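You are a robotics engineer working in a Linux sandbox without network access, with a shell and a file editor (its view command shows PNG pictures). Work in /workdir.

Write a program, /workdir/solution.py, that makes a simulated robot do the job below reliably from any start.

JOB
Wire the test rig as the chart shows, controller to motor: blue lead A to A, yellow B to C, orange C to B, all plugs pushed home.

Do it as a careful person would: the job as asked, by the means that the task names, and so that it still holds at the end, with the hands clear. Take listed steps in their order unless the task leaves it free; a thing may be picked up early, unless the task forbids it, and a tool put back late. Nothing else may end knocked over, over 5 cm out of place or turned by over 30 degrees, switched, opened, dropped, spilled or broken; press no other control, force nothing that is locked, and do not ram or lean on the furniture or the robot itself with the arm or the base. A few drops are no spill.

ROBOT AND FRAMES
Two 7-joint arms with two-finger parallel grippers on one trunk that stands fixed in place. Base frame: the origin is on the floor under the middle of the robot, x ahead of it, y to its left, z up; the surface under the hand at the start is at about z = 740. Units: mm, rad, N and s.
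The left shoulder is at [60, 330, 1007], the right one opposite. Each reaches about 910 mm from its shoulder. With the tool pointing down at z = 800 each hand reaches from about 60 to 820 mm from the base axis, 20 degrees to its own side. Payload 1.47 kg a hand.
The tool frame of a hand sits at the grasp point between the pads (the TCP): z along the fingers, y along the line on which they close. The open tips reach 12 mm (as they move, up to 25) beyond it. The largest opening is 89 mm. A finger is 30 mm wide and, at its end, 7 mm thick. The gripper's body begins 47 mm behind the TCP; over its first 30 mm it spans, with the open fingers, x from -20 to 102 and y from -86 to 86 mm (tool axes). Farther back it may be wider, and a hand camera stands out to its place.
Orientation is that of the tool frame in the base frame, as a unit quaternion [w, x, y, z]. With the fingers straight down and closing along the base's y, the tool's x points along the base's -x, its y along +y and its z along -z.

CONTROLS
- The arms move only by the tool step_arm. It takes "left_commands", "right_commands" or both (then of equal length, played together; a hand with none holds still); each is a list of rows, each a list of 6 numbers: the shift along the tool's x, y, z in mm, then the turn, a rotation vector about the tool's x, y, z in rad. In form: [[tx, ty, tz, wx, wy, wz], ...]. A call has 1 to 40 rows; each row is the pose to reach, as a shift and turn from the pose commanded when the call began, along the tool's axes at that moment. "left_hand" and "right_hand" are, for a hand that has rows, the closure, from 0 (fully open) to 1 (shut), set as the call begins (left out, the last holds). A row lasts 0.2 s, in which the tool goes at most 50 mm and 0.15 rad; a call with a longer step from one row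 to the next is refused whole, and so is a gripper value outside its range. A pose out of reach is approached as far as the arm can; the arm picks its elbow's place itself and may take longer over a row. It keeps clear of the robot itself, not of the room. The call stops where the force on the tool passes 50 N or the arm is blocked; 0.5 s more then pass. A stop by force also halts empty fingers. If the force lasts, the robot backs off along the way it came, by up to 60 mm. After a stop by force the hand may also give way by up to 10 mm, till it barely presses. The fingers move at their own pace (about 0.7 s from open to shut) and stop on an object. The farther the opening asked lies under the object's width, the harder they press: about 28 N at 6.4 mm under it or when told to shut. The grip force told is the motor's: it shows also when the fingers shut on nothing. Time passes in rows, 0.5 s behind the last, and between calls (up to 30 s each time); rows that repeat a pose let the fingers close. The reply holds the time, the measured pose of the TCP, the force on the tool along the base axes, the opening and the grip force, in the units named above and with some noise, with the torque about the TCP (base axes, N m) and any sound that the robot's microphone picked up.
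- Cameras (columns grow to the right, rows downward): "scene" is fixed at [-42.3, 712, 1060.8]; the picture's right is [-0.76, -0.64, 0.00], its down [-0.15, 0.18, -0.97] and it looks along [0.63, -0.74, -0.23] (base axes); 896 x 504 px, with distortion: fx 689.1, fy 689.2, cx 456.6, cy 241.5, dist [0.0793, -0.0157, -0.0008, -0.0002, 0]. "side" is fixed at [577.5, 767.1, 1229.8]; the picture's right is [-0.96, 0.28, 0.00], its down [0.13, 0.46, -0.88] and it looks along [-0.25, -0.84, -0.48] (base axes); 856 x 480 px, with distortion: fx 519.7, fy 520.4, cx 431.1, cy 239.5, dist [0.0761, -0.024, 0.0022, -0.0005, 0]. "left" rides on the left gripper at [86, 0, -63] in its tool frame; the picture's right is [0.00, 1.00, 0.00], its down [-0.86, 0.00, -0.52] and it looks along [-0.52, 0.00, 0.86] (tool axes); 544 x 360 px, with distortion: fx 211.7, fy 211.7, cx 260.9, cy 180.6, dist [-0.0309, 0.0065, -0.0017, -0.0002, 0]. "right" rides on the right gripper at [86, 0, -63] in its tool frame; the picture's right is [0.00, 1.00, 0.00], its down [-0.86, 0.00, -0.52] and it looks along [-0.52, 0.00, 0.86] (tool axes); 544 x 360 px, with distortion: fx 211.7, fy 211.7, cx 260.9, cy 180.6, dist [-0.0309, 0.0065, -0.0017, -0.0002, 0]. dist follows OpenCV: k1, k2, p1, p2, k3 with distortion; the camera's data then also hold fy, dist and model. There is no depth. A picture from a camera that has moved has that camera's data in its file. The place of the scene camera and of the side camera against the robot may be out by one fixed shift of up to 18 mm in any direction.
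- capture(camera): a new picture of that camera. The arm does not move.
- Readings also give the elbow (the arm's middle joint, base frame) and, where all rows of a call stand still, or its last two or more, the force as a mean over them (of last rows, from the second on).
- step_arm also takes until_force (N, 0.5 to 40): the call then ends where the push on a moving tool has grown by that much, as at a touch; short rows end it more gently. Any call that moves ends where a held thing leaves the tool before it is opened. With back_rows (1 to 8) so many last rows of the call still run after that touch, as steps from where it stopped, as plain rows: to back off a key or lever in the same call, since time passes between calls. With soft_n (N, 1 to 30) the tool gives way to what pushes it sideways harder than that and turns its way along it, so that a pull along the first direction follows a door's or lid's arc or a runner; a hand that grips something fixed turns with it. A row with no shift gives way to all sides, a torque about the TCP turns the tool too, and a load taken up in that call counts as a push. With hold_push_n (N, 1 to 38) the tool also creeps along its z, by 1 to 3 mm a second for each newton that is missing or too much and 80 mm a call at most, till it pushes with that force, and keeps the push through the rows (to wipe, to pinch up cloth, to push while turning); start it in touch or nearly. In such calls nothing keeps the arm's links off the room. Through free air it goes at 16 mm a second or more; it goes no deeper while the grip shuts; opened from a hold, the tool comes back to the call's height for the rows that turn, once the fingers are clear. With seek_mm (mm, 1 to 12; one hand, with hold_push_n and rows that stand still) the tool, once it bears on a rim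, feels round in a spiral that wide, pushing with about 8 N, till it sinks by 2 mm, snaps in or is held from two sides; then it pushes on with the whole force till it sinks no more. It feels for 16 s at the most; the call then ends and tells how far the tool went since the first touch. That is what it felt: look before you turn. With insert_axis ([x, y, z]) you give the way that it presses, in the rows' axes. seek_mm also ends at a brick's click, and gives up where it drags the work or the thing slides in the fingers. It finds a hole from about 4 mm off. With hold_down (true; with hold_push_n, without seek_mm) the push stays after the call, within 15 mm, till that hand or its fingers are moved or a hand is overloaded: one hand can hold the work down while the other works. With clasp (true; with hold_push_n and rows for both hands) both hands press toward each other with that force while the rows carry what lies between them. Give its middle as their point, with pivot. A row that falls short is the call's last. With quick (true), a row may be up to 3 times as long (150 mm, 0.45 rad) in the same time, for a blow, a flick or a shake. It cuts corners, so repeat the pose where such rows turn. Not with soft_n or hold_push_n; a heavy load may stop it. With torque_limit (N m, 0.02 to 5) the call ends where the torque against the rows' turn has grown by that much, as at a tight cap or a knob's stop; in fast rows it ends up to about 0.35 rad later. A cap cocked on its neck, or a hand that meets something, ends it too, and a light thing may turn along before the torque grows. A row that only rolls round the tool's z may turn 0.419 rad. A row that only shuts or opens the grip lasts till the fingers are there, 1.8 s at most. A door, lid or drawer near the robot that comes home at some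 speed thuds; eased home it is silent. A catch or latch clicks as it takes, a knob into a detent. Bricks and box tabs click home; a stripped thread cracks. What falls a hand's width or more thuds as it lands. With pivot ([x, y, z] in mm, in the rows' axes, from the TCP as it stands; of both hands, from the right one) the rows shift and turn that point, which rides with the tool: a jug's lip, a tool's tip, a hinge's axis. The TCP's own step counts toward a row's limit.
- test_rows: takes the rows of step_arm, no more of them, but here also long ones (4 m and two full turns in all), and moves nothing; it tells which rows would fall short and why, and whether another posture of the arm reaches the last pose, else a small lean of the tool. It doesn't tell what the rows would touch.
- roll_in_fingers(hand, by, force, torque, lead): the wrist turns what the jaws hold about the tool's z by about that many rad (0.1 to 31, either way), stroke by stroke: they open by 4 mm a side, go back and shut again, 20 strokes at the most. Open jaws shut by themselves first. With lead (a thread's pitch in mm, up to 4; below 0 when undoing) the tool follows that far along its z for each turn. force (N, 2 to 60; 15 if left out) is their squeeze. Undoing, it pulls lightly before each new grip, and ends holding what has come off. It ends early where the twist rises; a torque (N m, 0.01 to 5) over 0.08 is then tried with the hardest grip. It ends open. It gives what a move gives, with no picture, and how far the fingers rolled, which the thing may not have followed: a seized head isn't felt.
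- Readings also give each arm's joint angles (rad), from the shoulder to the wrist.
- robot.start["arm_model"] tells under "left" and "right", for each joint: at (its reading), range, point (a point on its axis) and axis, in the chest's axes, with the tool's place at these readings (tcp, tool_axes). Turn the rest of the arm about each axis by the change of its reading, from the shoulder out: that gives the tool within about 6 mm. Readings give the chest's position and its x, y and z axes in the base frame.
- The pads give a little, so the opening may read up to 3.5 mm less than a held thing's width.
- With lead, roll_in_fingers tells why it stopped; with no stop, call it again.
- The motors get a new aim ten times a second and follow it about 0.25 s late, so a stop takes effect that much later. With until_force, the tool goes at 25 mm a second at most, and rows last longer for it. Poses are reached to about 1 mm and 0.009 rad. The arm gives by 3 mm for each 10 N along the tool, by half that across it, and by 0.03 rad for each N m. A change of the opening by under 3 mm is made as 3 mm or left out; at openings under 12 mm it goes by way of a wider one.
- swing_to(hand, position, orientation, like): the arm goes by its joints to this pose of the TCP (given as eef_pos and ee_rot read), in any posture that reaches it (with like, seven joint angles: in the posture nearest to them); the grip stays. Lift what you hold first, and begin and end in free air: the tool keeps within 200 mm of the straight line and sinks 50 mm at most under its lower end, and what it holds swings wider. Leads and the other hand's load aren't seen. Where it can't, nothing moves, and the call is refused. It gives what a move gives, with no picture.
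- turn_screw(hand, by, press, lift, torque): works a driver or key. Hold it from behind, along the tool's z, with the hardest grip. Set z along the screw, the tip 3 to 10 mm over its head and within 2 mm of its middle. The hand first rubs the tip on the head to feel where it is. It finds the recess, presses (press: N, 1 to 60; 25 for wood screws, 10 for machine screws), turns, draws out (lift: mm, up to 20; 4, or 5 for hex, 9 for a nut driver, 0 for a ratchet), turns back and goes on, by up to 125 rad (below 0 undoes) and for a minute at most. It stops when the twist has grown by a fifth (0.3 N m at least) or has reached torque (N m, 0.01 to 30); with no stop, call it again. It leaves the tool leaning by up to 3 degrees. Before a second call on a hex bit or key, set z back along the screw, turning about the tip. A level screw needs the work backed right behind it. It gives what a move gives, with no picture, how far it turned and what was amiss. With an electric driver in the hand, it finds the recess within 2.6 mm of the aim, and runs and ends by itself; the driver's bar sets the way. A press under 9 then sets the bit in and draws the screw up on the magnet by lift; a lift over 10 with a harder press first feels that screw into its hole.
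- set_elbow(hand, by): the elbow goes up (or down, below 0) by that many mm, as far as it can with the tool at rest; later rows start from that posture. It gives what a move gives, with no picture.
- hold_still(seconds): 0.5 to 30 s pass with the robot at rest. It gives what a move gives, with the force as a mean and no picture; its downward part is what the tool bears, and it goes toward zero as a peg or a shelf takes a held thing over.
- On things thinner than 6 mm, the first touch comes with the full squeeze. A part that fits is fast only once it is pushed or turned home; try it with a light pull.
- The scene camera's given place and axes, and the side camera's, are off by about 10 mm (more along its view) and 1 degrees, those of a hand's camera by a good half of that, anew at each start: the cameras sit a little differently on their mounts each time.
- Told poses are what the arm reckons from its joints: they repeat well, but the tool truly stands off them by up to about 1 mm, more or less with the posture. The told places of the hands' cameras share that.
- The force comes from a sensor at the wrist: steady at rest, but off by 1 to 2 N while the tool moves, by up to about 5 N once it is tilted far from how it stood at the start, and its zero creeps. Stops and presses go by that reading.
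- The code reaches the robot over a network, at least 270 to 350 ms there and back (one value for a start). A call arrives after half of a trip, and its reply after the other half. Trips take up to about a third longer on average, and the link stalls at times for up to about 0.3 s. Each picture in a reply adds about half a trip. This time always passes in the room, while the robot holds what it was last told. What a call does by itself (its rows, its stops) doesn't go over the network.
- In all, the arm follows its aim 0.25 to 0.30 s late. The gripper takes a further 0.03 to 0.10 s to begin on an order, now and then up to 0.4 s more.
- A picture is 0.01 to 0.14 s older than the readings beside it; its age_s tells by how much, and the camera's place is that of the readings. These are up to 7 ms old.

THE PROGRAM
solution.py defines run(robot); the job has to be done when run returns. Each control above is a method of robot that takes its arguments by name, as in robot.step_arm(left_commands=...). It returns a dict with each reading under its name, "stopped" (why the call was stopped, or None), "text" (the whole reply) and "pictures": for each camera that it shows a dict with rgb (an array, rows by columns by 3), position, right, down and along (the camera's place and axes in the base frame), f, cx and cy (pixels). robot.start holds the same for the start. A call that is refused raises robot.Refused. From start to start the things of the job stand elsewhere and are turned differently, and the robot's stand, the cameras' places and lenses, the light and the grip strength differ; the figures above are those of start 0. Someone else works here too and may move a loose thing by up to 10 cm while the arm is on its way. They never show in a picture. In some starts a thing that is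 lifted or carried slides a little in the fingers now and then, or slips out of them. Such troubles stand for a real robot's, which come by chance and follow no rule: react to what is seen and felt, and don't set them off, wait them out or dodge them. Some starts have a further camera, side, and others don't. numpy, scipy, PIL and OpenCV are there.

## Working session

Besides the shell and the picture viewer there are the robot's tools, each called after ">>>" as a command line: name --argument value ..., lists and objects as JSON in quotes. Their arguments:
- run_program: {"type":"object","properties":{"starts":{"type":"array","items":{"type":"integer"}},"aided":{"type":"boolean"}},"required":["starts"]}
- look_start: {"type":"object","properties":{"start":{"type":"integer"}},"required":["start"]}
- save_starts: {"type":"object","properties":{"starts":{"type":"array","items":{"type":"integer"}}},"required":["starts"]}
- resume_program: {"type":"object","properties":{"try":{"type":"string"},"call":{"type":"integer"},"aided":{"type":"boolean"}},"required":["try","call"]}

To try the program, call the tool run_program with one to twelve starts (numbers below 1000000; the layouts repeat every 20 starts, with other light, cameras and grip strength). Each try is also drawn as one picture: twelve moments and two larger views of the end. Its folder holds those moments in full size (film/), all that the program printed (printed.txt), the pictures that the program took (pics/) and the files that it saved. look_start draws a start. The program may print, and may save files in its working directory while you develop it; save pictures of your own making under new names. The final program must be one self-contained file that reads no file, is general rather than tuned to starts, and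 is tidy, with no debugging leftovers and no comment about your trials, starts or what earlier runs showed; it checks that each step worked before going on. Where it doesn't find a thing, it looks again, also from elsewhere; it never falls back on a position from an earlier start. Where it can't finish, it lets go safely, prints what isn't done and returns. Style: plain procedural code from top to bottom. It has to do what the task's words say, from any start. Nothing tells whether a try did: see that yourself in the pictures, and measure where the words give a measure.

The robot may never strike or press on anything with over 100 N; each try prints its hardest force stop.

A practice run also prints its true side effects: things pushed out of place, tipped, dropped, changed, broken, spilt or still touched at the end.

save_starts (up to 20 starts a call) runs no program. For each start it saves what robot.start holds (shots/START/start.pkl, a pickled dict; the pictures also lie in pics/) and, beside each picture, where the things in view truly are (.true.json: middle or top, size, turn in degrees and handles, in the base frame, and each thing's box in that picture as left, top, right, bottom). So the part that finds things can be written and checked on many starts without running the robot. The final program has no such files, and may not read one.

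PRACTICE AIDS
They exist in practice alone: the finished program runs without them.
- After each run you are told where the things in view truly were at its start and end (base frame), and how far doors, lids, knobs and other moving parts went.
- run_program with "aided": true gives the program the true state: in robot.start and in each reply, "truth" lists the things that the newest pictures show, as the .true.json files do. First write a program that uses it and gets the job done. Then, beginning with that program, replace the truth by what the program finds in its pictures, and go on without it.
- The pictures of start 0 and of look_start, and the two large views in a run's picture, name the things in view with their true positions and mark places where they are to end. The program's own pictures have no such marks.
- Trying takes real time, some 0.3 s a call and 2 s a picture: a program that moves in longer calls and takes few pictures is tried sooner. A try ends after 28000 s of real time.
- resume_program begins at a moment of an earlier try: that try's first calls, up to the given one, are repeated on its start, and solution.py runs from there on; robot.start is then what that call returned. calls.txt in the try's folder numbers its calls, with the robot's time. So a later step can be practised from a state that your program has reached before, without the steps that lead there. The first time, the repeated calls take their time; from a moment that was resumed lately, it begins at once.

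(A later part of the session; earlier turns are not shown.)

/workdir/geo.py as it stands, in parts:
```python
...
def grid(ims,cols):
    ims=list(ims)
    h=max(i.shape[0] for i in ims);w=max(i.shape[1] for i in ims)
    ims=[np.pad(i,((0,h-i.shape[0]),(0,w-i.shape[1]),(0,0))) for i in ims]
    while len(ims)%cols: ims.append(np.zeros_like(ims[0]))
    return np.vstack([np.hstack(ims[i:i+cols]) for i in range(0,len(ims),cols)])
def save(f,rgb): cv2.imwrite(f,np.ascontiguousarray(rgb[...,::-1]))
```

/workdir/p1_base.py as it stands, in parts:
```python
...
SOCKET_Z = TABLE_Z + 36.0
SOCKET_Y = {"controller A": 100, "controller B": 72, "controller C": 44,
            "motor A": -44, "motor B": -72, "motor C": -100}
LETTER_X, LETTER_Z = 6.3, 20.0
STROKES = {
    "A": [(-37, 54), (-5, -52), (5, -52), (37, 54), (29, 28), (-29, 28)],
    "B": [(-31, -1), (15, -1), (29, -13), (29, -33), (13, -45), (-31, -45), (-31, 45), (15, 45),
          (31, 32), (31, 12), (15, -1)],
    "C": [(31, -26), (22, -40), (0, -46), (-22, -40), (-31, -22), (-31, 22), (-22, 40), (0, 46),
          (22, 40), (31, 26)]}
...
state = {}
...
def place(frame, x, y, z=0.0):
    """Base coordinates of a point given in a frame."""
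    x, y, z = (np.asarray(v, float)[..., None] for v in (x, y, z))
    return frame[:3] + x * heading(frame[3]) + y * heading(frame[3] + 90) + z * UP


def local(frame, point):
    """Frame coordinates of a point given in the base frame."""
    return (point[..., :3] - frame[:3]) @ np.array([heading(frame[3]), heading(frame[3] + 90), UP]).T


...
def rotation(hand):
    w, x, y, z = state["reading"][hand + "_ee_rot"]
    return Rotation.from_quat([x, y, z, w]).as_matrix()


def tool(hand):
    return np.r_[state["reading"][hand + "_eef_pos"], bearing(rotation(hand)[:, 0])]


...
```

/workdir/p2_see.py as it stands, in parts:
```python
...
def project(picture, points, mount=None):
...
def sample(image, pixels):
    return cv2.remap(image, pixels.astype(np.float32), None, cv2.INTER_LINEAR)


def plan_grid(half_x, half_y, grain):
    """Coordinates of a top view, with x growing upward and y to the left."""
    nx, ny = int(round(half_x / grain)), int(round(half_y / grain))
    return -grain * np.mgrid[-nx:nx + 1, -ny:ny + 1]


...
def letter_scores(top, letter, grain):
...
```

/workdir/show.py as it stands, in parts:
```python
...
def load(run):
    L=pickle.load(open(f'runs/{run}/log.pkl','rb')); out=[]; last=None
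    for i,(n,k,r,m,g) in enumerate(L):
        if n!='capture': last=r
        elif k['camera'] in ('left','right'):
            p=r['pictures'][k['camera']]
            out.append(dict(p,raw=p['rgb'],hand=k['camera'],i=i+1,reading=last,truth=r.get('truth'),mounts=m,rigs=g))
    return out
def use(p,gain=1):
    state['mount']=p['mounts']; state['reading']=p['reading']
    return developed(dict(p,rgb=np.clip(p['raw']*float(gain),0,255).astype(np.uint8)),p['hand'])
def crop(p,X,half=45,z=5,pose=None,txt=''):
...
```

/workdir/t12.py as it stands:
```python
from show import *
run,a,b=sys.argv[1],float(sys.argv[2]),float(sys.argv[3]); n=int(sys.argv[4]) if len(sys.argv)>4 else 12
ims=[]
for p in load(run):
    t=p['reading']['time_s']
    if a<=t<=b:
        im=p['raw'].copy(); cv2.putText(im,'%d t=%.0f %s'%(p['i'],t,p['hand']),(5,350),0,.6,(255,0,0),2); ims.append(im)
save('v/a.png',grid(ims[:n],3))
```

>>> run_program --starts '[5,12,13,14,15,16,17,18,19,22,60,27]' --aided true

```text
start 5: the program ran to its end; ended at 1084 s after 554 calls; force stops 0; side effects: none; picture: runs/015_start5/film.png
truly, at the start (base frame, mm): blue phase lead middle [475.0, 294.0, 750.0]; blue bullet plug middle [557.0, 340.0, 753.0], turned -74.0 degrees; blue bullet plug middle [569.0, 298.0, 753.0], turned -74.0 degrees; yellow phase lead middle [450.0, 381.0, 750.0]; yellow bullet plug middle [532.0, 427.0, 753.0], turned -74.0 degrees; yellow bullet plug middle [544.0, 384.0, 753.0], turned -74.0 degrees; orange phase lead middle [457.0, -304.0, 750.0]; orange bullet plug middle [551.0, -313.0, 753.0], turned -109.0 degrees; orange bullet plug middle [537.0, -355.0, 753.0], turned -109.0 degrees; motor test rig middle [569.0, 41.0, 774.0], turned -87.0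 degrees; second lead board middle [480.0, -312.0, 743.0], turned -109.0 degrees; first lead board middle [486.0, 344.0, 743.0], turned -74.0 degrees; wiring chart middle [780.0, 44.0, 873.0], turned -85.0 degrees
truly, at the end (base frame, mm): blue phase lead middle [447.0, 44.0, 760.0]; blue bullet plug middle [531.0, -12.0, 776.0], turned -81.0 degrees; blue bullet plug middle [503.0, 128.0, 776.0], turned -76.0 degrees; yellow phase lead middle [458.0, 2.0, 768.0]; yellow bullet plug middle [542.0, -67.0, 776.0], turned -79.0 degrees; yellow bullet plug middle [508.0, 101.0, 776.0], turned -76.0 degrees; orange phase lead middle [447.0, -1.0, 774.0]; orange bullet plug middle [536.0, -39.0, 776.0], turned -81.0 degrees; orange bullet plug middle [514.0, 73.0, 776.0], turned -77.0 degrees; second lead board middle [480.0, -312.0, 743.0], turned -109.0 degrees; first lead board middle [486.0, 344.0, 743.0], turned -74.0 degrees; motor test rig middle [586.0, 44.0, 774.0], turned -79.0 degrees
Not done: yellow lead in motor C
calls 554 min right elbow y -330.0 max left elbow y 344.1
215.0 AGAIN 4.04 | 429.5 AGAIN 4.94 | 639.2 AGAIN 4.87 | 711.0 AGAIN 2.87 | 765.6 AGAIN 3.51 | 825.4 AGAIN 2.63 | 876.8 AGAIN 6.23 | 973.7 AGAIN 1.44 | 1025.2 AGAIN 1.41

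start 12: the program ran to its end; ended at 666 s after 337 calls; force stops 0; side effects: none; picture: runs/015_start12/film.png
truly, at the start (base frame, mm): blue phase lead middle [478.0, 197.0, 750.0]; blue bullet plug middle [572.0, 207.0, 753.0], turned -98.0 degrees; blue bullet plug middle [566.0, 163.0, 753.0], turned -97.0 degrees; yellow phase lead middle [489.0, 286.0, 750.0]; yellow bullet plug middle [583.0, 296.0, 753.0], turned -98.0 degrees; yellow bullet plug middle [578.0, 252.0, 753.0], turned -97.0 degrees; orange phase lead middle [494.0, -419.0, 750.0]; orange bullet plug middle [564.0, -355.0, 753.0], turned -61.0 degrees; orange bullet plug middle [586.0, -394.0, 753.0], turned -61.0 degrees; motor test rig middle [568.0, -72.0, 774.0], turned -91.0 degrees; first lead board middle [508.0, 238.0, 743.0], turned -97.0 degrees; second lead board middle [516.0, -407.0, 743.0], turned -61.0 degrees; wiring chart middle [778.0, -57.0, 873.0], turned -96.0 degrees
truly, at the end (base frame, mm): blue phase lead middle [440.0, -50.0, 764.0]; blue bullet plug middle [510.0, -117.0, 776.0], turned -91.0 degrees; blue bullet plug middle [507.0, 26.0, 776.0], turned -86.0 degrees; yellow phase lead middle [437.0, -85.0, 764.0]; yellow bullet plug middle [511.0, -173.0, 776.0], turned -91.0 degrees; yellow bullet plug middle [507.0, -1.0, 775.0], turned -89.0 degrees; orange phase lead middle [429.0, -93.0, 774.0]; orange bullet plug middle [510.0, -145.0, 776.0], turned -90.0 degrees; orange bullet plug middle [508.0, -30.0, 776.0], turned -88.0 degrees; second lead board middle [516.0, -407.0, 743.0], turned -61.0 degrees; first lead board middle [508.0, 238.0, 743.0], turned -97.0 degrees; motor test rig middle [574.0, -72.0, 774.0],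 turned -89.0 degrees
All six plugs are home.
calls 337 min right elbow y -341.0 max left elbow y 323.1
212.8 AGAIN 4.35 | 593.8 AGAIN 6.29

start 13: the program ran to its end; ended at 694 s after 335 calls; force stops 0; side effects: none; picture: runs/015_start13/film.png
truly, at the start (base frame, mm): blue phase lead middle [460.0, 268.0, 750.0]; blue bullet plug middle [548.0, 302.0, 753.0], turned -82.0 degrees; blue bullet plug middle [554.0, 259.0, 753.0], turned -82.0 degrees; yellow phase lead middle [447.0, 357.0, 750.0]; yellow bullet plug middle [535.0, 392.0, 753.0], turned -82.0 degrees; yellow bullet plug middle [541.0, 348.0, 753.0], turned -82.0 degrees; orange phase lead middle [421.0, -355.0, 750.0]; orange bullet plug middle [515.0, -343.0, 753.0], turned -96.0 degrees; orange bullet plug middle [510.0, -387.0, 753.0], turned -96.0 degrees; motor test rig middle [508.0, -3.0, 774.0], turned -103.0 degrees; first lead board middle [478.0, 316.0, 743.0], turned -82.0 degrees; wiring chart middle [720.0, -37.0, 873.0], turned -88.0 degrees; second lead board middle [445.0, -358.0, 743.0], turned -96.0 degrees
truly, at the end (base frame, mm): blue phase lead middle [385.0, 53.0, 760.0]; blue bullet plug middle [437.0, -32.0, 776.0], turned -105.0 degrees; blue bullet plug middle [468.0, 107.0, 776.0], turned -101.0 degrees; yellow phase lead middle [376.0, 12.0, 767.0]; yellow bullet plug middle [424.0, -86.0, 776.0], turned -105.0 degrees; yellow bullet plug middle [462.0, 81.0, 775.0], turned -102.0 degrees; orange phase lead middle [365.0, 13.0, 773.0]; orange bullet plug middle [430.0, -59.0, 776.0], turned -104.0 degrees; orange bullet plug middle [456.0, 53.0, 776.0], turned -103.0 degrees; second lead board middle [445.0, -358.0, 743.0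], turned -96.0 degrees; first lead board middle [478.0, 316.0, 743.0], turned -82.0 degrees; motor test rig middle [509.0, -4.0, 774.0], turned -103.0 degrees
All six plugs are home.
calls 335 min right elbow y -352.9 max left elbow y 334.1
218.7 AGAIN 3.65 | 430.7 AGAIN 4.56

start 14: the program ran to its end; ended at 686 s after 337 calls; force stops 0; side effects: none; picture: runs/015_start14/film.png
truly, at the start (base frame, mm): blue phase lead middle [414.0, 207.0, 750.0]; blue bullet plug middle [508.0, 200.0, 753.0], turned -108.0 degrees; blue bullet plug middle [495.0, 158.0, 753.0], turned -108.0 degrees; yellow phase lead middle [441.0, 293.0, 750.0]; yellow bullet plug middle [536.0, 286.0, 753.0], turned -108.0 degrees; yellow bullet plug middle [522.0, 244.0, 753.0], turned -108.0 degrees; orange phase lead middle [454.0, -379.0, 750.0]; orange bullet plug middle [548.0, -371.0, 753.0], turned -98.0 degrees; orange bullet plug middle [542.0, -414.0, 753.0], turned -98.0 degrees; motor test rig middle [533.0, -65.0, 774.0], turned -90.0 degrees; second lead board middle [478.0, -383.0, 743.0], turned -98.0 degrees; first lead board middle [451.0, 243.0, 743.0], turned -108.0 degrees; wiring chart middle [712.0, -49.0, 873.0], turned -93.0 degrees
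truly, at the end (base frame, mm): blue phase lead middle [403.0, -40.0, 764.0]; blue bullet plug middle [472.0, -109.0, 776.0], turned -92.0 degrees; blue bullet plug middle [472.0, 34.0, 776.0], turned -88.0 degrees; yellow phase lead middle [400.0, -75.0, 764.0]; yellow bullet plug middle [472.0, -165.0, 776.0], turned -92.0 degrees; yellow bullet plug middle [472.0, 7.0, 775.0], turned -90.0 degrees; orange phase lead middle [392.0, -83.0, 774.0]; orange bullet plug middle [472.0, -137.0, 776.0], turned -91.0 degrees; orange bullet plug middle [472.0, -22.0, 776.0], turned -88.0 degrees; second lead board middle [478.0, -383.0, 743.0], turned -98.0 degrees; first lead board middle [451.0, 243.0, 743.0], turned -108.0 degrees; motor test rig middle [537.0, -65.0, 774.0], turned -90.0 degrees
All six plugs are home.
calls 337 min right elbow y -348.0 max left elbow y 326.0
133.8 AGAIN 4.38 | 602.3 AGAIN 5.16

start 15: the program ran to its end; ended at 774 s after 381 calls; force stops 2, the hardest at 73 N; side effects: none; picture: runs/015_start15/film.png
truly, at the start (base frame, mm): blue phase lead middle [436.0, 281.0, 750.0]; blue bullet plug middle [527.0, 308.0, 753.0], turned -87.0 degrees; blue bullet plug middle [529.0, 264.0, 753.0], turned -87.0 degrees; yellow phase lead middle [431.0, 371.0, 750.0]; yellow bullet plug middle [522.0, 398.0, 753.0], turned -87.0 degrees; yellow bullet plug middle [524.0, 354.0, 753.0], turned -87.0 degrees; orange phase lead middle [430.0, -340.0, 750.0]; orange bullet plug middle [524.0, -329.0, 753.0], turned -97.0 degrees; orange bullet plug middle [519.0, -373.0, 753.0], turned -97.0 degrees; first lead board middle [458.0, 327.0, 743.0], turned -87.0 degrees; motor test rig middle [516.0, -18.0, 774.0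], turned -91.0 degrees; second lead board middle [455.0, -343.0, 743.0], turned -97.0 degrees; wiring chart middle [742.0, -17.0, 873.0], turned -106.0 degrees
truly, at the end (base frame, mm): blue phase lead middle [394.0, 2.0, 764.0]; blue bullet plug middle [465.0, -64.0, 776.0], turned -90.0 degrees; blue bullet plug middle [459.0, 79.0, 776.0], turned -86.0 degrees; yellow phase lead middle [391.0, -33.0, 764.0]; yellow bullet plug middle [467.0, -120.0, 776.0], turned -90.0 degrees; yellow bullet plug middle [460.0, 51.0, 775.0], turned -87.0 degrees; orange phase lead middle [384.0, -41.0, 774.0]; orange bullet plug middle [466.0, -92.0, 776.0], turned -89.0 degrees; orange bullet plug middle [462.0, 23.0, 776.0], turned -87.0 degrees; second lead board middle [455.0, -343.0, 743.0], turned -97.0 degrees; first lead board middle [458.0, 327.0, 743.0], turned -87.0 degrees; motor test rig middle [528.0, -18.0, 774.0], turned -88.0 degrees
All six plugs are home.
calls 381 min right elbow y -340.1 max left elbow y 343.0
218.3 AGAIN 4.64 | 355.3 AGAIN 3.98 | 488.1 AGAIN 4.83 | 704.6 AGAIN 3.96

start 16: the program ran to its end; ended at 741 s after 365 calls; force stops 0; side effects: none; picture: runs/015_start16/film.png
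truly, at the start (base frame, mm): blue phase lead middle [444.0, 239.0, 750.0]; blue bullet plug middle [538.0, 237.0, 753.0], turned -105.0 degrees; blue bullet plug middle [527.0, 194.0, 753.0], turned -105.0 degrees; yellow phase lead middle [467.0, 327.0, 750.0]; yellow bullet plug middle [562.0, 323.0, 753.0], turned -105.0 degrees; yellow bullet plug middle [550.0, 281.0, 753.0], turned -105.0 degrees; orange phase lead middle [444.0, -382.0, 750.0]; orange bullet plug middle [533.0, -349.0, 753.0], turned -83.0 degrees; orange bullet plug middle [538.0, -392.0, 753.0], turned -82.0 degrees; first lead board middle [479.0, 276.0, 743.0], turned -105.0 degrees; motor test rig middle [511.0, -80.0, 774.0], turned -91.0 degrees; second lead board middle [469.0, -379.0, 743.0], turned -82.0 degrees; wiring chart middle [719.0, -88.0, 873.0], turned -90.0 degrees
truly, at the end (base frame, mm): blue phase lead middle [384.0, -54.0, 759.0]; blue bullet plug middle [453.0, -124.0, 776.0], turned -91.0 degrees; blue bullet plug middle [452.0, 19.0, 776.0], turned -87.0 degrees; yellow phase lead middle [381.0, -91.0, 768.0]; yellow bullet plug middle [453.0, -180.0, 776.0], turned -91.0 degrees; yellow bullet plug middle [452.0, -8.0, 776.0], turned -91.0 degrees; orange phase lead middle [373.0, -98.0, 776.0]; orange bullet plug middle [453.0, -152.0, 776.0], turned -91.0 degrees; orange bullet plug middle [452.0, -36.0, 776.0], turned -89.0 degrees; second lead board middle [469.0, -379.0, 743.0], turned -82.0 degrees; first lead board middle [479.0, 276.0, 743.0], turned -105.0 degrees; motor test rig middle [517.0, -80.0, 774.0], turned -90.0 degrees
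All six plugs are home.
calls 365 min right elbow y -356.9 max left elbow y 329.8
215.2 AGAIN 4.51 | 347.7 AGAIN 3.44 | 489.3 AGAIN 4.01

start 17: the program ran to its end; ended at 835 s after 404 calls; force stops 0; side effects: none; picture: runs/015_start17/film.png
truly, at the start (base frame, mm): blue phase lead middle [407.0, 262.0, 750.0]; blue bullet plug middle [497.0, 292.0, 753.0], turned -85.0 degrees; blue bullet plug middle [500.0, 248.0, 753.0], turned -85.0 degrees; yellow phase lead middle [399.0, 352.0, 750.0]; yellow bullet plug middle [489.0, 382.0, 753.0], turned -85.0 degrees; yellow bullet plug middle [493.0, 338.0, 753.0], turned -85.0 degrees; orange phase lead middle [416.0, -334.0, 750.0]; orange bullet plug middle [510.0, -325.0, 753.0], turned -98.0 degrees; orange bullet plug middle [504.0, -368.0, 753.0], turned -98.0 degrees; first lead board middle [428.0, 309.0, 743.0], turned -85.0 degrees; motor test rig middle [515.0, -15.0, 774.0], turned -95.0 degrees; second lead board middle [440.0, -337.0, 743.0], turned -98.0 degrees; wiring chart middle [719.0, 5.0, 873.0], turned -97.0 degrees
truly, at the end (base frame, mm): blue phase lead middle [385.0, 19.0, 764.0]; blue bullet plug middle [449.0, -54.0, 776.0], turned -96.0 degrees; blue bullet plug middle [459.0, 89.0, 776.0], turned -92.0 degrees; yellow phase lead middle [379.0, -15.0, 764.0]; yellow bullet plug middle [445.0, -109.0, 776.0], turned -96.0 degrees; yellow bullet plug middle [457.0, 61.0, 776.0], turned -93.0 degrees; orange phase lead middle [371.0, -21.0, 775.0]; orange bullet plug middle [447.0, -82.0, 776.0], turned -95.0 degrees; orange bullet plug middle [455.0, 33.0, 776.0], turned -94.0 degrees; first lead board middle [428.0, 309.0, 743.0], turned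 -85.0 degrees; second lead board middle [440.0, -337.0, 743.0], turned -98.0 degrees; motor test rig middle [517.0, -15.0, 774.0], turned -94.0 degrees
All six plugs are home.
calls 404 min right elbow y -348.0 max left elbow y 339.1
217.7 AGAIN 3.25 | 340.0 AGAIN 4.55 | 408.8 MISSED | 443.9 touch [-7.67  0.29 15.84] HANGING | 447.8 MISSED | 489.3 DROPPED | 676.8 AGAIN 4.2

start 18: the program ran to its end; ended at 739 s after 363 calls; force stops 0; side effects: none; picture: runs/015_start18/film.png
truly, at the start (base frame, mm): blue phase lead middle [428.0, 248.0, 750.0]; blue bullet plug middle [522.0, 253.0, 753.0], turned -101.0 degrees; blue bullet plug middle [514.0, 210.0, 753.0], turned -100.0 degrees; yellow phase lead middle [444.0, 337.0, 750.0]; yellow bullet plug middle [539.0, 341.0, 753.0], turned -101.0 degrees; yellow bullet plug middle [531.0, 298.0, 753.0], turned -100.0 degrees; orange phase lead middle [441.0, -350.0, 750.0]; orange bullet plug middle [518.0, -295.0, 753.0], turned -68.0 degrees; orange bullet plug middle [534.0, -336.0, 753.0], turned -68.0 degrees; first lead board middle [460.0, 288.0, 743.0], turned -101.0 degrees; motor test rig middle [507.0, 13.0, 774.0], turned -101.0 degrees; wiring chart middle [744.0, 12.0, 873.0], turned -98.0 degrees; second lead board middle [463.0, -341.0, 743.0], turned -68.0 degrees
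truly, at the end (base frame, mm): blue phase lead middle [384.0, 56.0, 760.0]; blue bullet plug middle [444.0, -23.0, 776.0], turned -100.0 degrees; blue bullet plug middle [463.0, 118.0, 776.0], turned -95.0 degrees; yellow phase lead middle [381.0, 14.0, 768.0]; yellow bullet plug middle [437.0, -79.0, 776.0], turned -99.0 degrees; yellow bullet plug middle [459.0, 91.0, 775.0], turned -97.0 degrees; orange phase lead middle [369.0, 14.0, 773.0]; orange bullet plug middle [440.0, -51.0, 776.0], turned -99.0 degrees; orange bullet plug middle [456.0, 63.0, 776.0], turned -97.0 degrees; second lead board middle [463.0, -341.0, 743.0], turned -68.0 degrees; first lead board middle [460.0, 288.0, 743.0], turned -101.0 degrees; motor test rig middle [514.0, 11.0, 774.0], turned -98.0 degrees
All six plugs are home.
calls 363 min right elbow y -351.0 max left elbow y 338.0
136.6 AGAIN 3.72 | 263.1 AGAIN 4.27 | 486.1 AGAIN 4.8

start 19: the program ran to its end; ended at 823 s after 403 calls; force stops 0; side effects: none; picture: runs/015_start19/film.png
truly, at the start (base frame, mm): blue phase lead middle [465.0, 280.0, 750.0]; blue bullet plug middle [559.0, 284.0, 753.0], turned -101.0 degrees; blue bullet plug middle [550.0, 241.0, 753.0], turned -101.0 degrees; yellow phase lead middle [482.0, 369.0, 750.0]; yellow bullet plug middle [576.0, 372.0, 753.0], turned -101.0 degrees; yellow bullet plug middle [568.0, 329.0, 753.0], turned -101.0 degrees; orange phase lead middle [463.0, -363.0, 750.0]; orange bullet plug middle [548.0, -320.0, 753.0], turned -76.0 degrees; orange bullet plug middle [558.0, -363.0, 753.0], turned -76.0 degrees; first lead board middle [497.0, 320.0, 743.0], turned -101.0 degrees; motor test rig middle [558.0, -27.0, 774.0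], turned -90.0 degrees; second lead board middle [487.0, -358.0, 743.0], turned -76.0 degrees; wiring chart middle [771.0, -32.0, 873.0], turned -89.0 degrees
truly, at the end (base frame, mm): blue phase lead middle [427.0, -6.0, 764.0]; blue bullet plug middle [498.0, -72.0, 776.0], turned -90.0 degrees; blue bullet plug middle [493.0, 70.0, 776.0], turned -86.0 degrees; yellow phase lead middle [425.0, -41.0, 764.0]; yellow bullet plug middle [500.0, -128.0, 776.0], turned -90.0 degrees; yellow bullet plug middle [495.0, 42.0, 776.0], turned -86.0 degrees; orange phase lead middle [418.0, -49.0, 774.0]; orange bullet plug middle [499.0, -100.0, 776.0], turned -89.0 degrees; orange bullet plug middle [496.0, 15.0, 776.0], turned -88.0 degrees; second lead board middle [487.0, -358.0, 743.0], turned -76.0 degrees; first lead board middle [497.0, 320.0, 743.0], turned -101.0 degrees; motor test rig middle [562.0, -27.0, 774.0], turned -88.0 degrees
All six plugs are home.
calls 403 min right elbow y -332.9 max left elbow y 336.1
134.0 AGAIN 3.79 | 261.1 AGAIN 3.96 | 389.2 AGAIN 4.27 | 524.2 AGAIN 4.19 | 659.7 AGAIN 5.07

start 22: the program ran to its end; ended at 76 s after 35 calls; force stops 0; side effects: none; picture: runs/015_start22/film.png
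truly, at the start (base frame, mm): blue phase lead middle [479.0, 233.0, 750.0]; blue bullet plug middle [549.0, 298.0, 753.0], turned -61.0 degrees; blue bullet plug middle [570.0, 259.0, 753.0], turned -60.0 degrees; yellow phase lead middle [435.0, 312.0, 750.0]; yellow bullet plug middle [504.0, 376.0, 753.0], turned -61.0 degrees; yellow bullet plug middle [526.0, 338.0, 753.0], turned -60.0 degrees; orange phase lead middle [488.0, -347.0, 750.0]; orange bullet plug middle [576.0, -313.0, 753.0], turned -82.0 degrees; orange bullet plug middle [583.0, -357.0, 753.0], turned -82.0 degrees; first lead board middle [478.0, 284.0, 743.0], turned -61.0 degrees; motor test rig middle [562.0, -30.0, 774.0], turned -94.0 degrees; second lead board middle [513.0, -344.0, 743.0], turned -82.0 degrees
truly, at the end (base frame, mm): blue phase lead middle [479.0, 233.0, 750.0]; blue bullet plug middle [549.0, 298.0, 753.0], turned -61.0 degrees; blue bullet plug middle [570.0, 259.0, 753.0], turned -60.0 degrees; yellow phase lead middle [435.0, 312.0, 750.0]; yellow bullet plug middle [504.0, 376.0, 753.0], turned -61.0 degrees; yellow bullet plug middle [526.0, 338.0, 753.0], turned -60.0 degrees; orange phase lead middle [488.0, -347.0, 750.0]; orange bullet plug middle [576.0, -313.0, 753.0], turned -82.0 degrees; orange bullet plug middle [583.0, -357.0, 753.0], turned -82.0 degrees; first lead board middle [478.0, 284.0, 743.0], turned -61.0 degrees; second lead board middle [513.0, -344.0, 743.0], turned -82.0 degrees; motor test rig middle [562.0, -30.0, 774.0], turned -94.0 degrees
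The rig was not found.
Not done: blue lead in controller A, blue lead in motor A, yellow lead in controller B, yellow lead in motor C, orange lead in controller C, orange lead in motor B
calls 35 min right elbow y -323.9 max left elbow y 320.1

start 60: the program ran to its end; ended at 814 s after 406 calls; force stops 1, the hardest at 50 N; side effects: none; picture: runs/015_start60/film.png
truly, at the start (base frame, mm): blue phase lead middle [432.0, 241.0, 750.0]; blue bullet plug middle [524.0, 264.0, 753.0], turned -90.0 degrees; blue bullet plug middle [524.0, 220.0, 753.0], turned -89.0 degrees; yellow phase lead middle [431.0, 331.0, 750.0]; yellow bullet plug middle [523.0, 354.0, 753.0], turned -90.0 degrees; yellow bullet plug middle [523.0, 310.0, 753.0], turned -89.0 degrees; orange phase lead middle [415.0, -359.0, 750.0]; orange bullet plug middle [503.0, -323.0, 753.0], turned -81.0 degrees; orange bullet plug middle [510.0, -366.0, 753.0], turned -81.0 degrees; motor test rig middle [521.0, -3.0, 774.0], turned -94.0 degrees; wiring chart middle [711.0, 4.0, 873.0], turned -87.0 degrees; second lead board middle [440.0, -355.0, 743.0], turned -81.0 degrees; first lead board middle [456.0, 286.0, 743.0], turned -89.0 degrees
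truly, at the end (base frame, mm): blue phase lead middle [402.0, 35.0, 760.0]; blue bullet plug middle [465.0, -42.0, 776.0], turned -97.0 degrees; blue bullet plug middle [478.0, 100.0, 776.0], turned -93.0 degrees; yellow phase lead middle [398.0, -6.0, 768.0]; yellow bullet plug middle [460.0, -98.0, 776.0], turned -97.0 degrees; yellow bullet plug middle [475.0, 72.0, 776.0], turned -93.0 degrees; orange phase lead middle [388.0, -7.0, 774.0]; orange bullet plug middle [462.0, -70.0, 776.0], turned -97.0 degrees; orange bullet plug middle [473.0, 45.0, 776.0], turned -95.0 degrees; second lead board middle [440.0, -355.0, 743.0], turned -81.0 degrees; first lead board middle [456.0, 286.0, 743.0], turned -89.0 degrees; roll bar middle [498.0, 254.0, 570.0], turned -90.0 degrees; white jerrycan middle [483.0, 307.0, 557.0], turned -90.0 degrees; motor test rig middle [533.0, -5.0, 774.0], turned -95.0 degrees
All six plugs are home.
calls 406 min right elbow y -345.9 max left elbow y 336.0
133.7 AGAIN 3.81 | 340.1 AGAIN 5.46 | 387.0 AGAIN 5.05 | 526.8 AGAIN 4.92 | 657.3 AGAIN 4.52

start 27: the program ran to its end; ended at 792 s after 377 calls; force stops 0; side effects: none; picture: runs/015_start27/film.png
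truly, at the start (base frame, mm): blue phase lead middle [533.0, 335.0, 750.0]; blue bullet plug middle [610.0, 389.0, 753.0], turned -69.0 degrees; blue bullet plug middle [626.0, 347.0, 753.0], turned -69.0 degrees; yellow phase lead middle [500.0, 419.0, 750.0]; yellow bullet plug middle [578.0, 473.0, 753.0], turned -69.0 degrees; yellow bullet plug middle [594.0, 431.0, 753.0], turned -69.0 degrees; orange phase lead middle [521.0, -237.0, 750.0]; orange bullet plug middle [610.0, -206.0, 753.0], turned -84.0 degrees; orange bullet plug middle [615.0, -250.0, 753.0], turned -84.0 degrees; first lead board middle [539.0, 386.0, 743.0], turned -69.0 degrees; motor test rig middle [607.0, 103.0, 774.0], turned -91.0 degrees; second lead board middle [545.0, -235.0, 743.0], turned -84.0 degrees
truly, at the end (base frame, mm): blue phase lead middle [474.0, 131.0, 760.0]; blue bullet plug middle [543.0, 60.0, 776.0], turned -93.0 degrees; blue bullet plug middle [544.0, 202.0, 776.0], turned -88.0 degrees; yellow phase lead middle [474.0, 90.0, 767.0]; yellow bullet plug middle [543.0, 4.0, 776.0], turned -92.0 degrees; yellow bullet plug middle [544.0, 175.0, 775.0], turned -90.0 degrees; orange phase lead middle [463.0, 87.0, 773.0]; orange bullet plug middle [543.0, 31.0, 776.0], turned -91.0 degrees; orange bullet plug middle [544.0, 147.0, 776.0], turned -90.0 degrees; first lead board middle [539.0, 386.0, 743.0], turned -69.0 degrees; second lead board middle [545.0, -235.0, 743.0], turned -84.0 degrees; motor test rig middle [608.0, 103.0, 774.0], turned -90.0 degrees
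All six plugs are home.
calls 377 min right elbow y -325.9 max left elbow y 353.0
140.3 AGAIN 3.77 | 273.3 AGAIN 3.55 | 403.2 AGAIN 5.11 | 633.4 AGAIN 4.59
```

```bash
cd /workdir; cut -c1-160 runs/015_start22/notes.txt | head -20; for s in 15 60; do grep -B4 -A4 "stopped.*force\|overload" runs/015_start$s/notes.txt | cut -c1-330 | head -24; done; python t12.py 015_start22 0 40 6
```

```text
   0.0 search 0.87 [513.34 -23.59 768.    -4.  ]
  12.4 search 0.55 None
  15.8 search 0.55 None
  19.2 search 0.59 [530.23 117.57 784.    -4.  ]
  19.2 rig 3 [  1.42 145.55   8.16] 0.38 1.52
  23.1 search 0.55 None
  27.7 search 0.55 None
  31.8 search 0.55 None
  35.4 search 0.55 None
  38.8 search 0.58 [530.23 117.57 784.    -4.  ]
  38.8 rig 3 [  1.81 145.71   8.16] 0.29 1.53
  42.8 search 0.55 None
  47.3 search 0.55 None
  51.5 search 0.55 None
  55.2 search 0.55 None
  58.6 search 0.58 [530.23 117.57 784.    -4.  ]
  58.6 rig 3 [  1.56 145.55   8.16] 0.32 1.52
  62.5 search 0.55 None
  66.9 search 0.55 None
  70.8 search 0.55 None
 347.0    push [5.9 0.2 0.3] F [-0.2 -3.2 -6.4] M [ 0.08 -0.01 -0.  ] ypr [ 0.2  2.4 -1.7] 
 348.5    push [5.9 0.3 0.3] F [-2.8 -1.8 -3. ] M [ 0.03 -0.03 -0.02] ypr [ 0.6  2.3 -2.4] 
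 355.3 seat controller B [-3.98  0.01 -0.06] match 0.57
 355.3 AGAIN 3.98
   [174 step_arm t=364.9] ['stopped in row 6 (right hand): the force on the tool passed its limit at 73 N (the readings are from after the stop); the commanded pose is now the measured one']
 364.9 hold [ 18.82 -55.32  47.16] [ 5.82  4.66 -0.87] [0.3 0.3 0. ]
 373.5    push [ 5.5 -0.2 -0.2] F [-4.6  0.6  2.4] M [ 0.03  0.04 -0.  ] ypr [-0.1 -0.1  0.5] 
 375.1    push [ 5.5 -0.2 -0.1] F [-5.6  0.4  1.1] M [ 0.01  0.05 -0.  ] ypr [-0.3 -0.3 -0.3] 
 376.5    push [ 5.5 -0.2 -0.1] F [-10.    0.8   2.9] M [ 0.    0.   -0.01] ypr [-0.2 -0.6 -0.2] 
--
 692.2    push [5.8 0.3 0.3] F [-2.5  2.3 -2.6] M [-0.01 -0.   -0.01] ypr [ 0.1  3.4 -0. ] 
 704.6 rig 6 [1.75 2.17 0.31] 0.18 0.1
 704.6 seat controller C [-3.96 -0.11 -0.08] match 0.66
 704.6 AGAIN 3.96
   [345 step_arm t=715.2] ['stopped in row 7 (right hand): the force on the tool passed its limit at 68 N (the readings are from after the stop); the commanded pose is now the measured one']
 715.2 hold [ 20.3  -83.05  47.42] [ 7.3   4.93 -0.61] [-0.8  0.7  2.7]
 724.6    push [ 5.5 -0.4  0.2] F [-3.9  1.6  0.7] M [0.   0.01 0.02] ypr [0.1 0.2 0.1] 
 726.1    push [ 5.6 -0.4  0.3] F [-7.9  2.5  3. ] M [-0.02 -0.01  0.02] ypr [-0.   0.1  0. ] 
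 727.6    push [ 5.5 -0.4  0.2] F [-10.4   2.4   2.6] M [-0.02 -0.    0.02] ypr [-0.2 -0.2 -0. ] 
 332.6    push [4.9 0.1 0.6] F [-3.4 -1.  -3. ] M [-0.01 -0.02 -0.01] ypr [ 0.2 -0.1 -0.5] 
 334.1    push [5.  0.1 0.7] F [-0.2 -2.7 -2.9] M [ 0.01  0.04 -0.01] ypr [ 0.  -0.4 -0.3] 
 340.1 seat controller B [-5.46  0.06  0.01] match 0.67
 340.1 AGAIN 5.46
   [171 step_arm t=349.1] ['stopped in row 4 (right hand): the force on the tool passed its limit at 50 N (the readings are from after the stop); the commanded pose is now the measured one']
 349.1 hold [ 14.33 -57.36  47.31] [ 1.33  2.63 -0.72] [-0.5  0.2  0.4]
 357.6    push [ 3.5  0.5 -0.6] F [-3.8  2.7  2.1] M [0.01 0.06 0.01] ypr [ 0.  -0.4 -0.2] 
 359.2    push [ 3.5  0.5 -0.6] F [-7.2  2.3  2.2] M [0.06 0.04 0.02] ypr [ 0.  -0.8 -0.4] 
 360.6    push [ 3.5  0.5 -0.6] F [-9.2  1.8  2.8] M [0.02 0.05 0.01] ypr [ 0.  -0.9 -0.4] 
```

View /workdir/v/a.png

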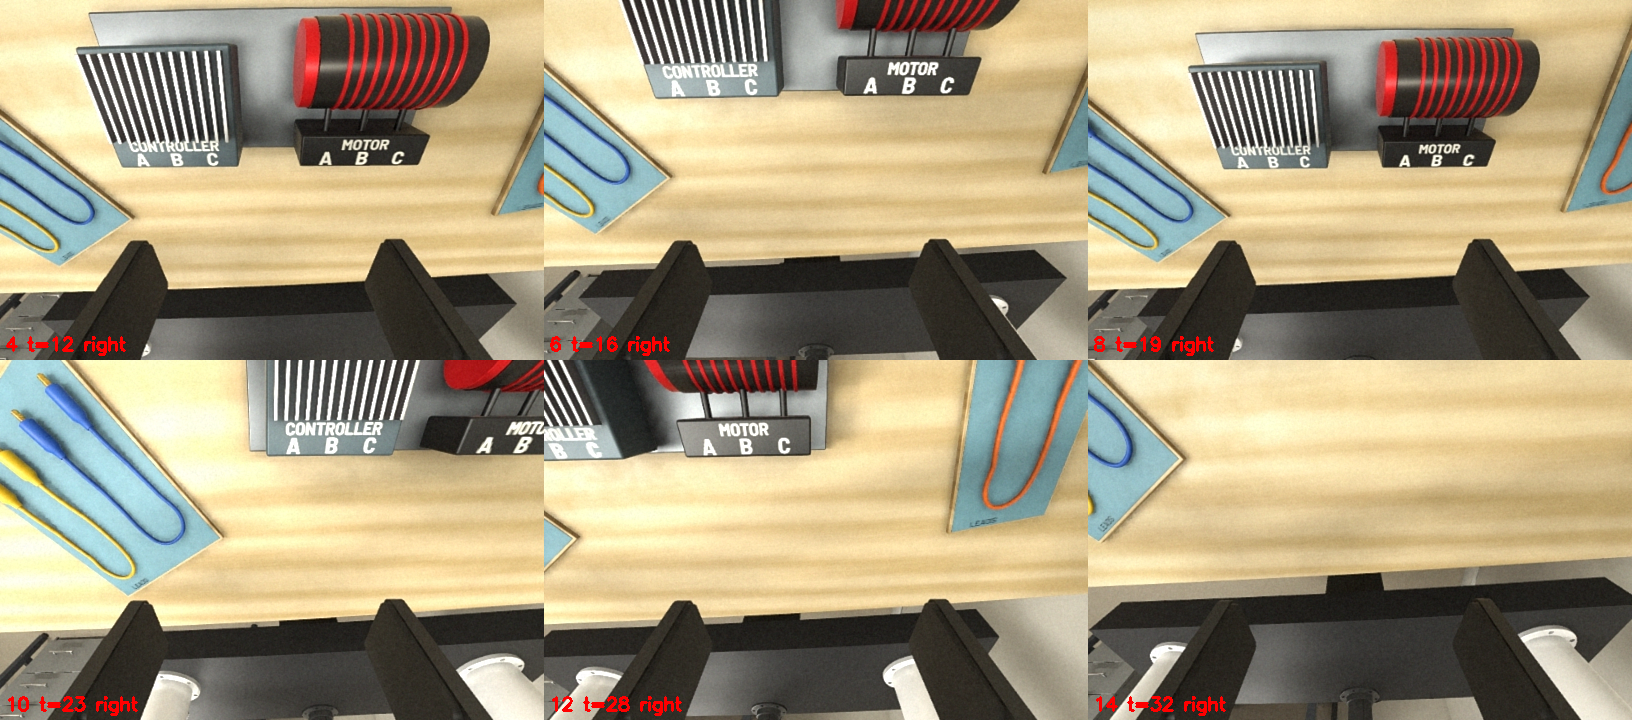

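```bash
cd /workdir && cat > t18.py <<'E'
from show import *
import show
np.set_printoptions(precision=2,suppress=True,linewidth=200)
P=load('015_start22')
for p in P[:3]:
    q=use(p); out=[]
    for dz in range(-32,33,8):
        xs, ys = plan_grid(160, 280, 1.0); best=0
        for yaw in (-8,-4,0):
            frame=np.r_[513,-23,SOCKET_Z+dz,yaw]
            top = sample(q['rgb'].min(2), project(q, place(frame, xs + LETTER_X, ys, LETTER_Z)))
            scores = {k: cv2.dilate(letter_scores(top, k, 1.0), np.ones((5, 3), np.uint8)) for k in STROKES}
            best=max(best,cv2.blur(sum(np.roll(scores[name[-1]], y, 1) for name, y in SOCKET_Y.items()) / 6, (3, 3)).max())
        out.append(round(float(best),2))
    print(out)
E
python t18.py; grep -h " cal " runs/01[015]*/notes.txt | sed 's/.*\] \[\(.*\)\] \(.*\)/\1 \2/' | python -c "
import sys,numpy as np
a=np.array([[float(v) for v in l.split()] for l in sys.stdin]); np.set_printoptions(precision=2,suppress=True); print(len(a)); print(np.percentile(a,[0,10,50,90,100],axis=0)); print(a.std(0))"; grep -h "search" runs/01[015]*/notes.txt | awk '$1<50{print $3}' | sort -n | tr '\n' ' '
```

```text
[0.33, 0.38, 0.4, 0.37, 0.43, 0.54, 0.94, 0.5, 0.4]
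[0.33, 0.37, 0.33, 0.37, 0.43, 0.54, 0.92, 0.49, 0.41]
[0.36, 0.36, 0.41, 0.39, 0.47, 0.6, 0.93, 0.59, 0.45]
38
[[ -8.17  -7.82 -13.61  -0.7   -0.76  -0.69   0.09]
 [ -4.07  -4.08  -7.15  -0.47  -0.45  -0.54   0.12]
 [ -0.54  -0.54   0.73  -0.18   0.04  -0.09   0.16]
 [  4.05   3.51   9.38   0.22   0.51   0.3    0.21]
 [  5.19   5.97  15.18   0.3    1.08   0.83   0.25]]
[3.23 3.18 6.8  0.26 0.4  0.36 0.04]
0.55 0.55 0.55 0.55 0.55 0.55 0.55 0.55 0.58 0.59 0.65 0.77 0.78 0.78 0.79 0.79 0.8 0.81 0.82 0.82 0.82 0.82 0.82 0.82 0.82 0.82 0.83 0.83 0.83 0.84 0.84 0.84 0.85 0.85 0.85 0.85 0.86 0.86 0.86 0.87 0.87 0.87 0.87 0.87 0.88 0.88 0.89 0.89 0.89 0.89 0.89 0.9 0.91 0.91 0.92 0.92 0.92 0.92 0.92 0.93 0.93 0.93 0.93 0.93 0.93 0.94 0.94 0.95 
```

```bash
cd /workdir && python stats.py 015_start5 015_start60 015_start17| cut -c1-140; sed -n '/== yellow motor C/,/== orange/p' runs/015_start5/notes.txt | cut -c1-130 | sed -n '20,50p'; grep "seat motor C" runs/015_start5/notes.txt | cut -c1-70; python - <<'E'
exec(open('/workdir/show.py').read())
ims=[]
for p in load('015_start5'):
    state['reading']=p['reading']; h=p['hand']
    if h=='right' and abs(np.degrees(np.arcsin(rotation(h)[2,0]))-18)<2 and abs(local(p['rigs'],tool(h))[1]+100)<6:
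        q=use(p); ims.append(crop(q,place(p['rigs'],-18,-100),half=50,z=3,txt='t=%.0f'%p['reading']['time_s']))
save('v/a.png',grid(ims[:10],5))
E
```

```text
015_start5
    66.9 == blue controller A left      | p1/-1 peak 9 SNAP 9.5:10 9.5:14 9.5:17 9.5:5 seat -0.5
    140.3 == blue motor A left          | p0/0 R[-0.13 -1.77 -0.27] -0.08 peak 15 NOSNAP seat 4.0
    215.0 AGAIN 4.04                    | peak 16 SNAP 8.3:14 9.6:16 9.6:20 9.7:3 seat 0.2
    271.9 == yellow controller B left   | R[ 0.69 1.86 -0.08] -0.02 p0/1 peak 13 SNAP 9.0:10 9.9:12 10.0:16 10.0:3 seat 1.2
    348.3 == yellow motor C left        | p1/0 R[ 4.61 -3.8 -0.41] 2.61 peak 14 NOSNAP seat 4.9
    429.5 AGAIN 4.94                    | peak 15 SNAP 6.5:13 7.3:16 7.3:20 7.3:4 seat 0.6
    490.2 == orange motor B right       | p2/0 peak 11 SNAP 9.0:10 9.9:12 10.0:16 9.9:1 seat 0.5
    565.2 == orange controller C right  | p0/0 R[0.46 1.83 0. ] 0.08 peak 15 NOSNAP seat 4.9
    639.2 AGAIN 4.87                    | peak 21 SNAP 9.5:17 9.5:21 9.6:24 9.6:4 seat 0.8 R[-0.74 -1.87 -0.12] -0.01
    711.0 AGAIN 2.87                    | peak 26 NOSNAP seat 3.5
    765.6 AGAIN 3.51                    | R[ 1.9 -0.69 0.02] 1.05 peak 27 NOSNAP seat 5.4
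    825.4 AGAIN 2.63                    | R[ 1.46 -0.48 0.01] 0.74 peak 28 NOSNAP seat 6.2
    876.8 AGAIN 6.23                    | R[ 2.96 -1.3 -0.43] 1.61 peak 26 NOSNAP seat 1.6 R[0.7 1.9 0.08] 0.05 R[-0.65 -2.27 -0.19] -0.07
    973.7 AGAIN 1.44                    | R[ 1.84 -0.54 -0.01] 1.06 peak 27 NOSNAP seat 1.4
    1025.2 AGAIN 1.41                   | R[ 2.34 -0.93 0.03] 1.24 peak 27 NOSNAP seat 1.2
015_start60
    65.7 == blue controller A left      | p1/0 peak 16 NOSNAP seat 3.8
    133.7 AGAIN 3.81                    | peak 16 SNAP 8.5:13 9.7:15 9.7:18 9.6:3 seat -0.3
    185.7 == blue motor A left          | p0/0 peak 13 SNAP 9.1:12 9.4:14 9.5:18 9.4:4 R[-1.16 1.36 -0.37] 0.06 seat -0.1
    271.0 == yellow controller B left   | R[ 1.16 -1.44 0.35] -0.16 p-2/0 peak 16 NOSNAP seat 5.5
    340.1 AGAIN 5.46                    | R[ 8.52 2.94 -0.06] -3.58 peak 17 NOSNAP seat 5.0
    387.0 AGAIN 5.05                    | peak 20 SNAP 9.5:18 9.6:20 9.7:25 9.5:5 seat -0.0
    443.8 == yellow motor C left        | p-0/0 R[ 2.66 -0.19 -0.33] 2.13 peak 14 NOSNAP seat 4.9
    526.8 AGAIN 4.92                    | peak 17 SNAP 7.5:16 8.7:17 8.7:21 8.7:5 seat 0.9
    588.9 == orange motor B right       | p-1/0 peak 16 NOSNAP seat 4.5
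    657.3 AGAIN 4.52                    | peak 16 SNAP 8.0:15 9.3:15 9.4:17 9.4:5 seat 0.9
    709.0 == orange controller C right  | p-2/0 peak 13 SNAP 8.6:12 9.4:13 9.4:16 9.5:5 R[ 0.77 -1.7 0.03] -0.04 seat 0.2 R[-1.13 1.6 -0.21]
015_start17
    67.9 == blue controller A left      | p1/0 peak 14 SNAP 8.3:11 9.5:14 9.6:18 9.5:3 seat -0.1
    140.9 == blue motor A left          | p5/4 R[-1.26 -0.26 -0.16] -0.26 peak 15 NOSNAP seat 3.2
    217.7 AGAIN 3.25                    | peak 15 SNAP 9.0:10 9.1:14 9.2:16 9.3:5 seat -0.8
    270.5 == yellow controller B left   | R[ 1.39 0.69 -0.29] 0.08 p5/5 peak 17 NOSNAP seat 4.5
    340.0 AGAIN 4.55                    | peak 16 SNAP 6.4:14 6.5:18 6.5:20 6.5:6 seat 0.9
    392.9 == yellow motor C left        | MISSED R[-1.98 -0.43 -0.01] -0.21
    427.1 == yellow motor C left        | MISSED
    467.4 == yellow motor C left        | DROPPED
    508.8 == yellow motor C left        | R[ 1.67 0.66 -0.03] -0.17 p0/1 peak 11 SNAP 8.2:11 9.9:13 11.6:10 11.6:6 R[-0.09 -1.05 0.12] 0.62 
    607.7 == orange motor B right       | p2/2 peak 16 NOSNAP seat 4.2
    676.8 AGAIN 4.2                     | peak 14 SNAP 8.4:14 8.5:16 8.5:18 8.4:6 seat 0.4
    728.9 == orange controller C right  | p0/0 peak 11 SNAP 9.4:9 9.5:12 9.5:15 9.5:6 R[ 1.52 0.73 -0.08] 0.27 seat 0.4 R[-2.08 -0.64 0.07] 
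 417.8    push [14.9 -1.7  0.6] F [-3.1 -1.9 -1.7] M [-0.04 -0.03  0.01] ypr [-0.2  1.7  2.6] 
 429.5 rig 4 [ 4.61 -3.8  -0.41] 2.61 0.11
 429.5 seat motor C [-4.94  1.53 -0.09] match 0.58
 429.5 AGAIN 4.94
 442.9 hold [13.19 29.52 47.51] [ 0.19 -2.46 -0.52] [ 1.7 12.2 34. ]
 451.3    push [3.4 0.8 0.5] F [-6.6 -0.8  3.4] M [-0.01 -0.05 -0.02] ypr [-0.3 -0.2  0.2] 
 452.8    push [3.4 0.9 0.5] F [-10.1  -1.7   3.3] M [ 0.01 -0.04 -0.01] ypr [-0.3 -0.2  0.1] 
 454.2    push [3.4 0.8 0.4] F [-14.   -1.5   3.8] M [ 0.   -0.06 -0.03] ypr [-0.   0.1  0.2] 
 455.7    push [3.5 0.9 0.4] F [-15.3  -1.    2.6] M [ 0.   -0.01 -0.02] ypr [-0.3  0.7  0.1] 
   [221 step_arm t=457.1] ['heard: snap']
 457.1    push [6.5 0.8 0.4] F [-12.9  -0.8   0.6] M [ 0.05 -0.03 -0.02] ypr [-0.3  0.7  0.1] SNAP
 458.7    push [7.3 0.9 0.3] F [-15.9  -0.8   1.5] M [ 0.01  0.02 -0.01] ypr [-0.2  0.6  0.1] SNAP
 460.1    push [7.3 0.7 0.3] F [-19.9  -1.1   3.3] M [0.01 0.05 0.07] ypr [-0.6  0.5  0.1] SNAP
 461.6    push [7.3 0.7 0.5] F [-3.6  2.6 -4.8] M [0.02 0.05 0.01] ypr [-0.3  1.6 -0.6] SNAP
 463.0    push [7.3 0.7 0.5] F [ 0.1  2.6 -5.2] M [ 0.01 -0.    0.  ] ypr [-0.6  0.5 -0.4] SNAP
 464.5    push [7.2 0.7 0.4] F [-1.6  1.9 -4.4] M [ 0.02 -0.02 -0.01] ypr [-0.   0.3 -0.1] SNAP
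 466.0    push [7.3 0.7 0.5] F [-2.3  1.2 -0.1] M [ 0.01  0.06 -0.01] ypr [-0.4  0.6 -0.4] SNAP
 466.0 held [13.18 29.42 47.51] [ 1.8 12.  33.8]
 476.9 seat motor C [-0.6   0.55  0.01] match 0.56
 483.5 free orange []
 490.2 free orange [(1.74, array([ -28., -392.,  -26.])), (1.69, array([ -10., -351.,  -26.]))]
 490.2 == orange motor B right
 429.5 seat motor C [-4.94  1.53 -0.09] match 0.58
 476.9 seat motor C [-0.6   0.55  0.01] match 0.56
 711.0 seat motor C [-2.87  1.55 -0.08] match 0.42
 765.6 seat motor C [-3.51  0.82 -0.06] match 0.42
 818.6 seat motor C [-5.42  0.73 -0.01] match 0.38
 825.4 seat motor C [-2.63  1.14  0.1 ] match 0.47
 876.8 seat motor C [-6.23  0.74 -0.14] match 0.35
 932.9 seat motor C [-1.64  0.67  0.03] match 0.46
 973.7 seat motor C [-1.44  0.66  0.11] match 0.46
1025.2 seat motor C [-1.41  0.67  0.01] match 0.45
1076.8 seat motor C [-1.2   0.65 -0.02] match 0.47
```

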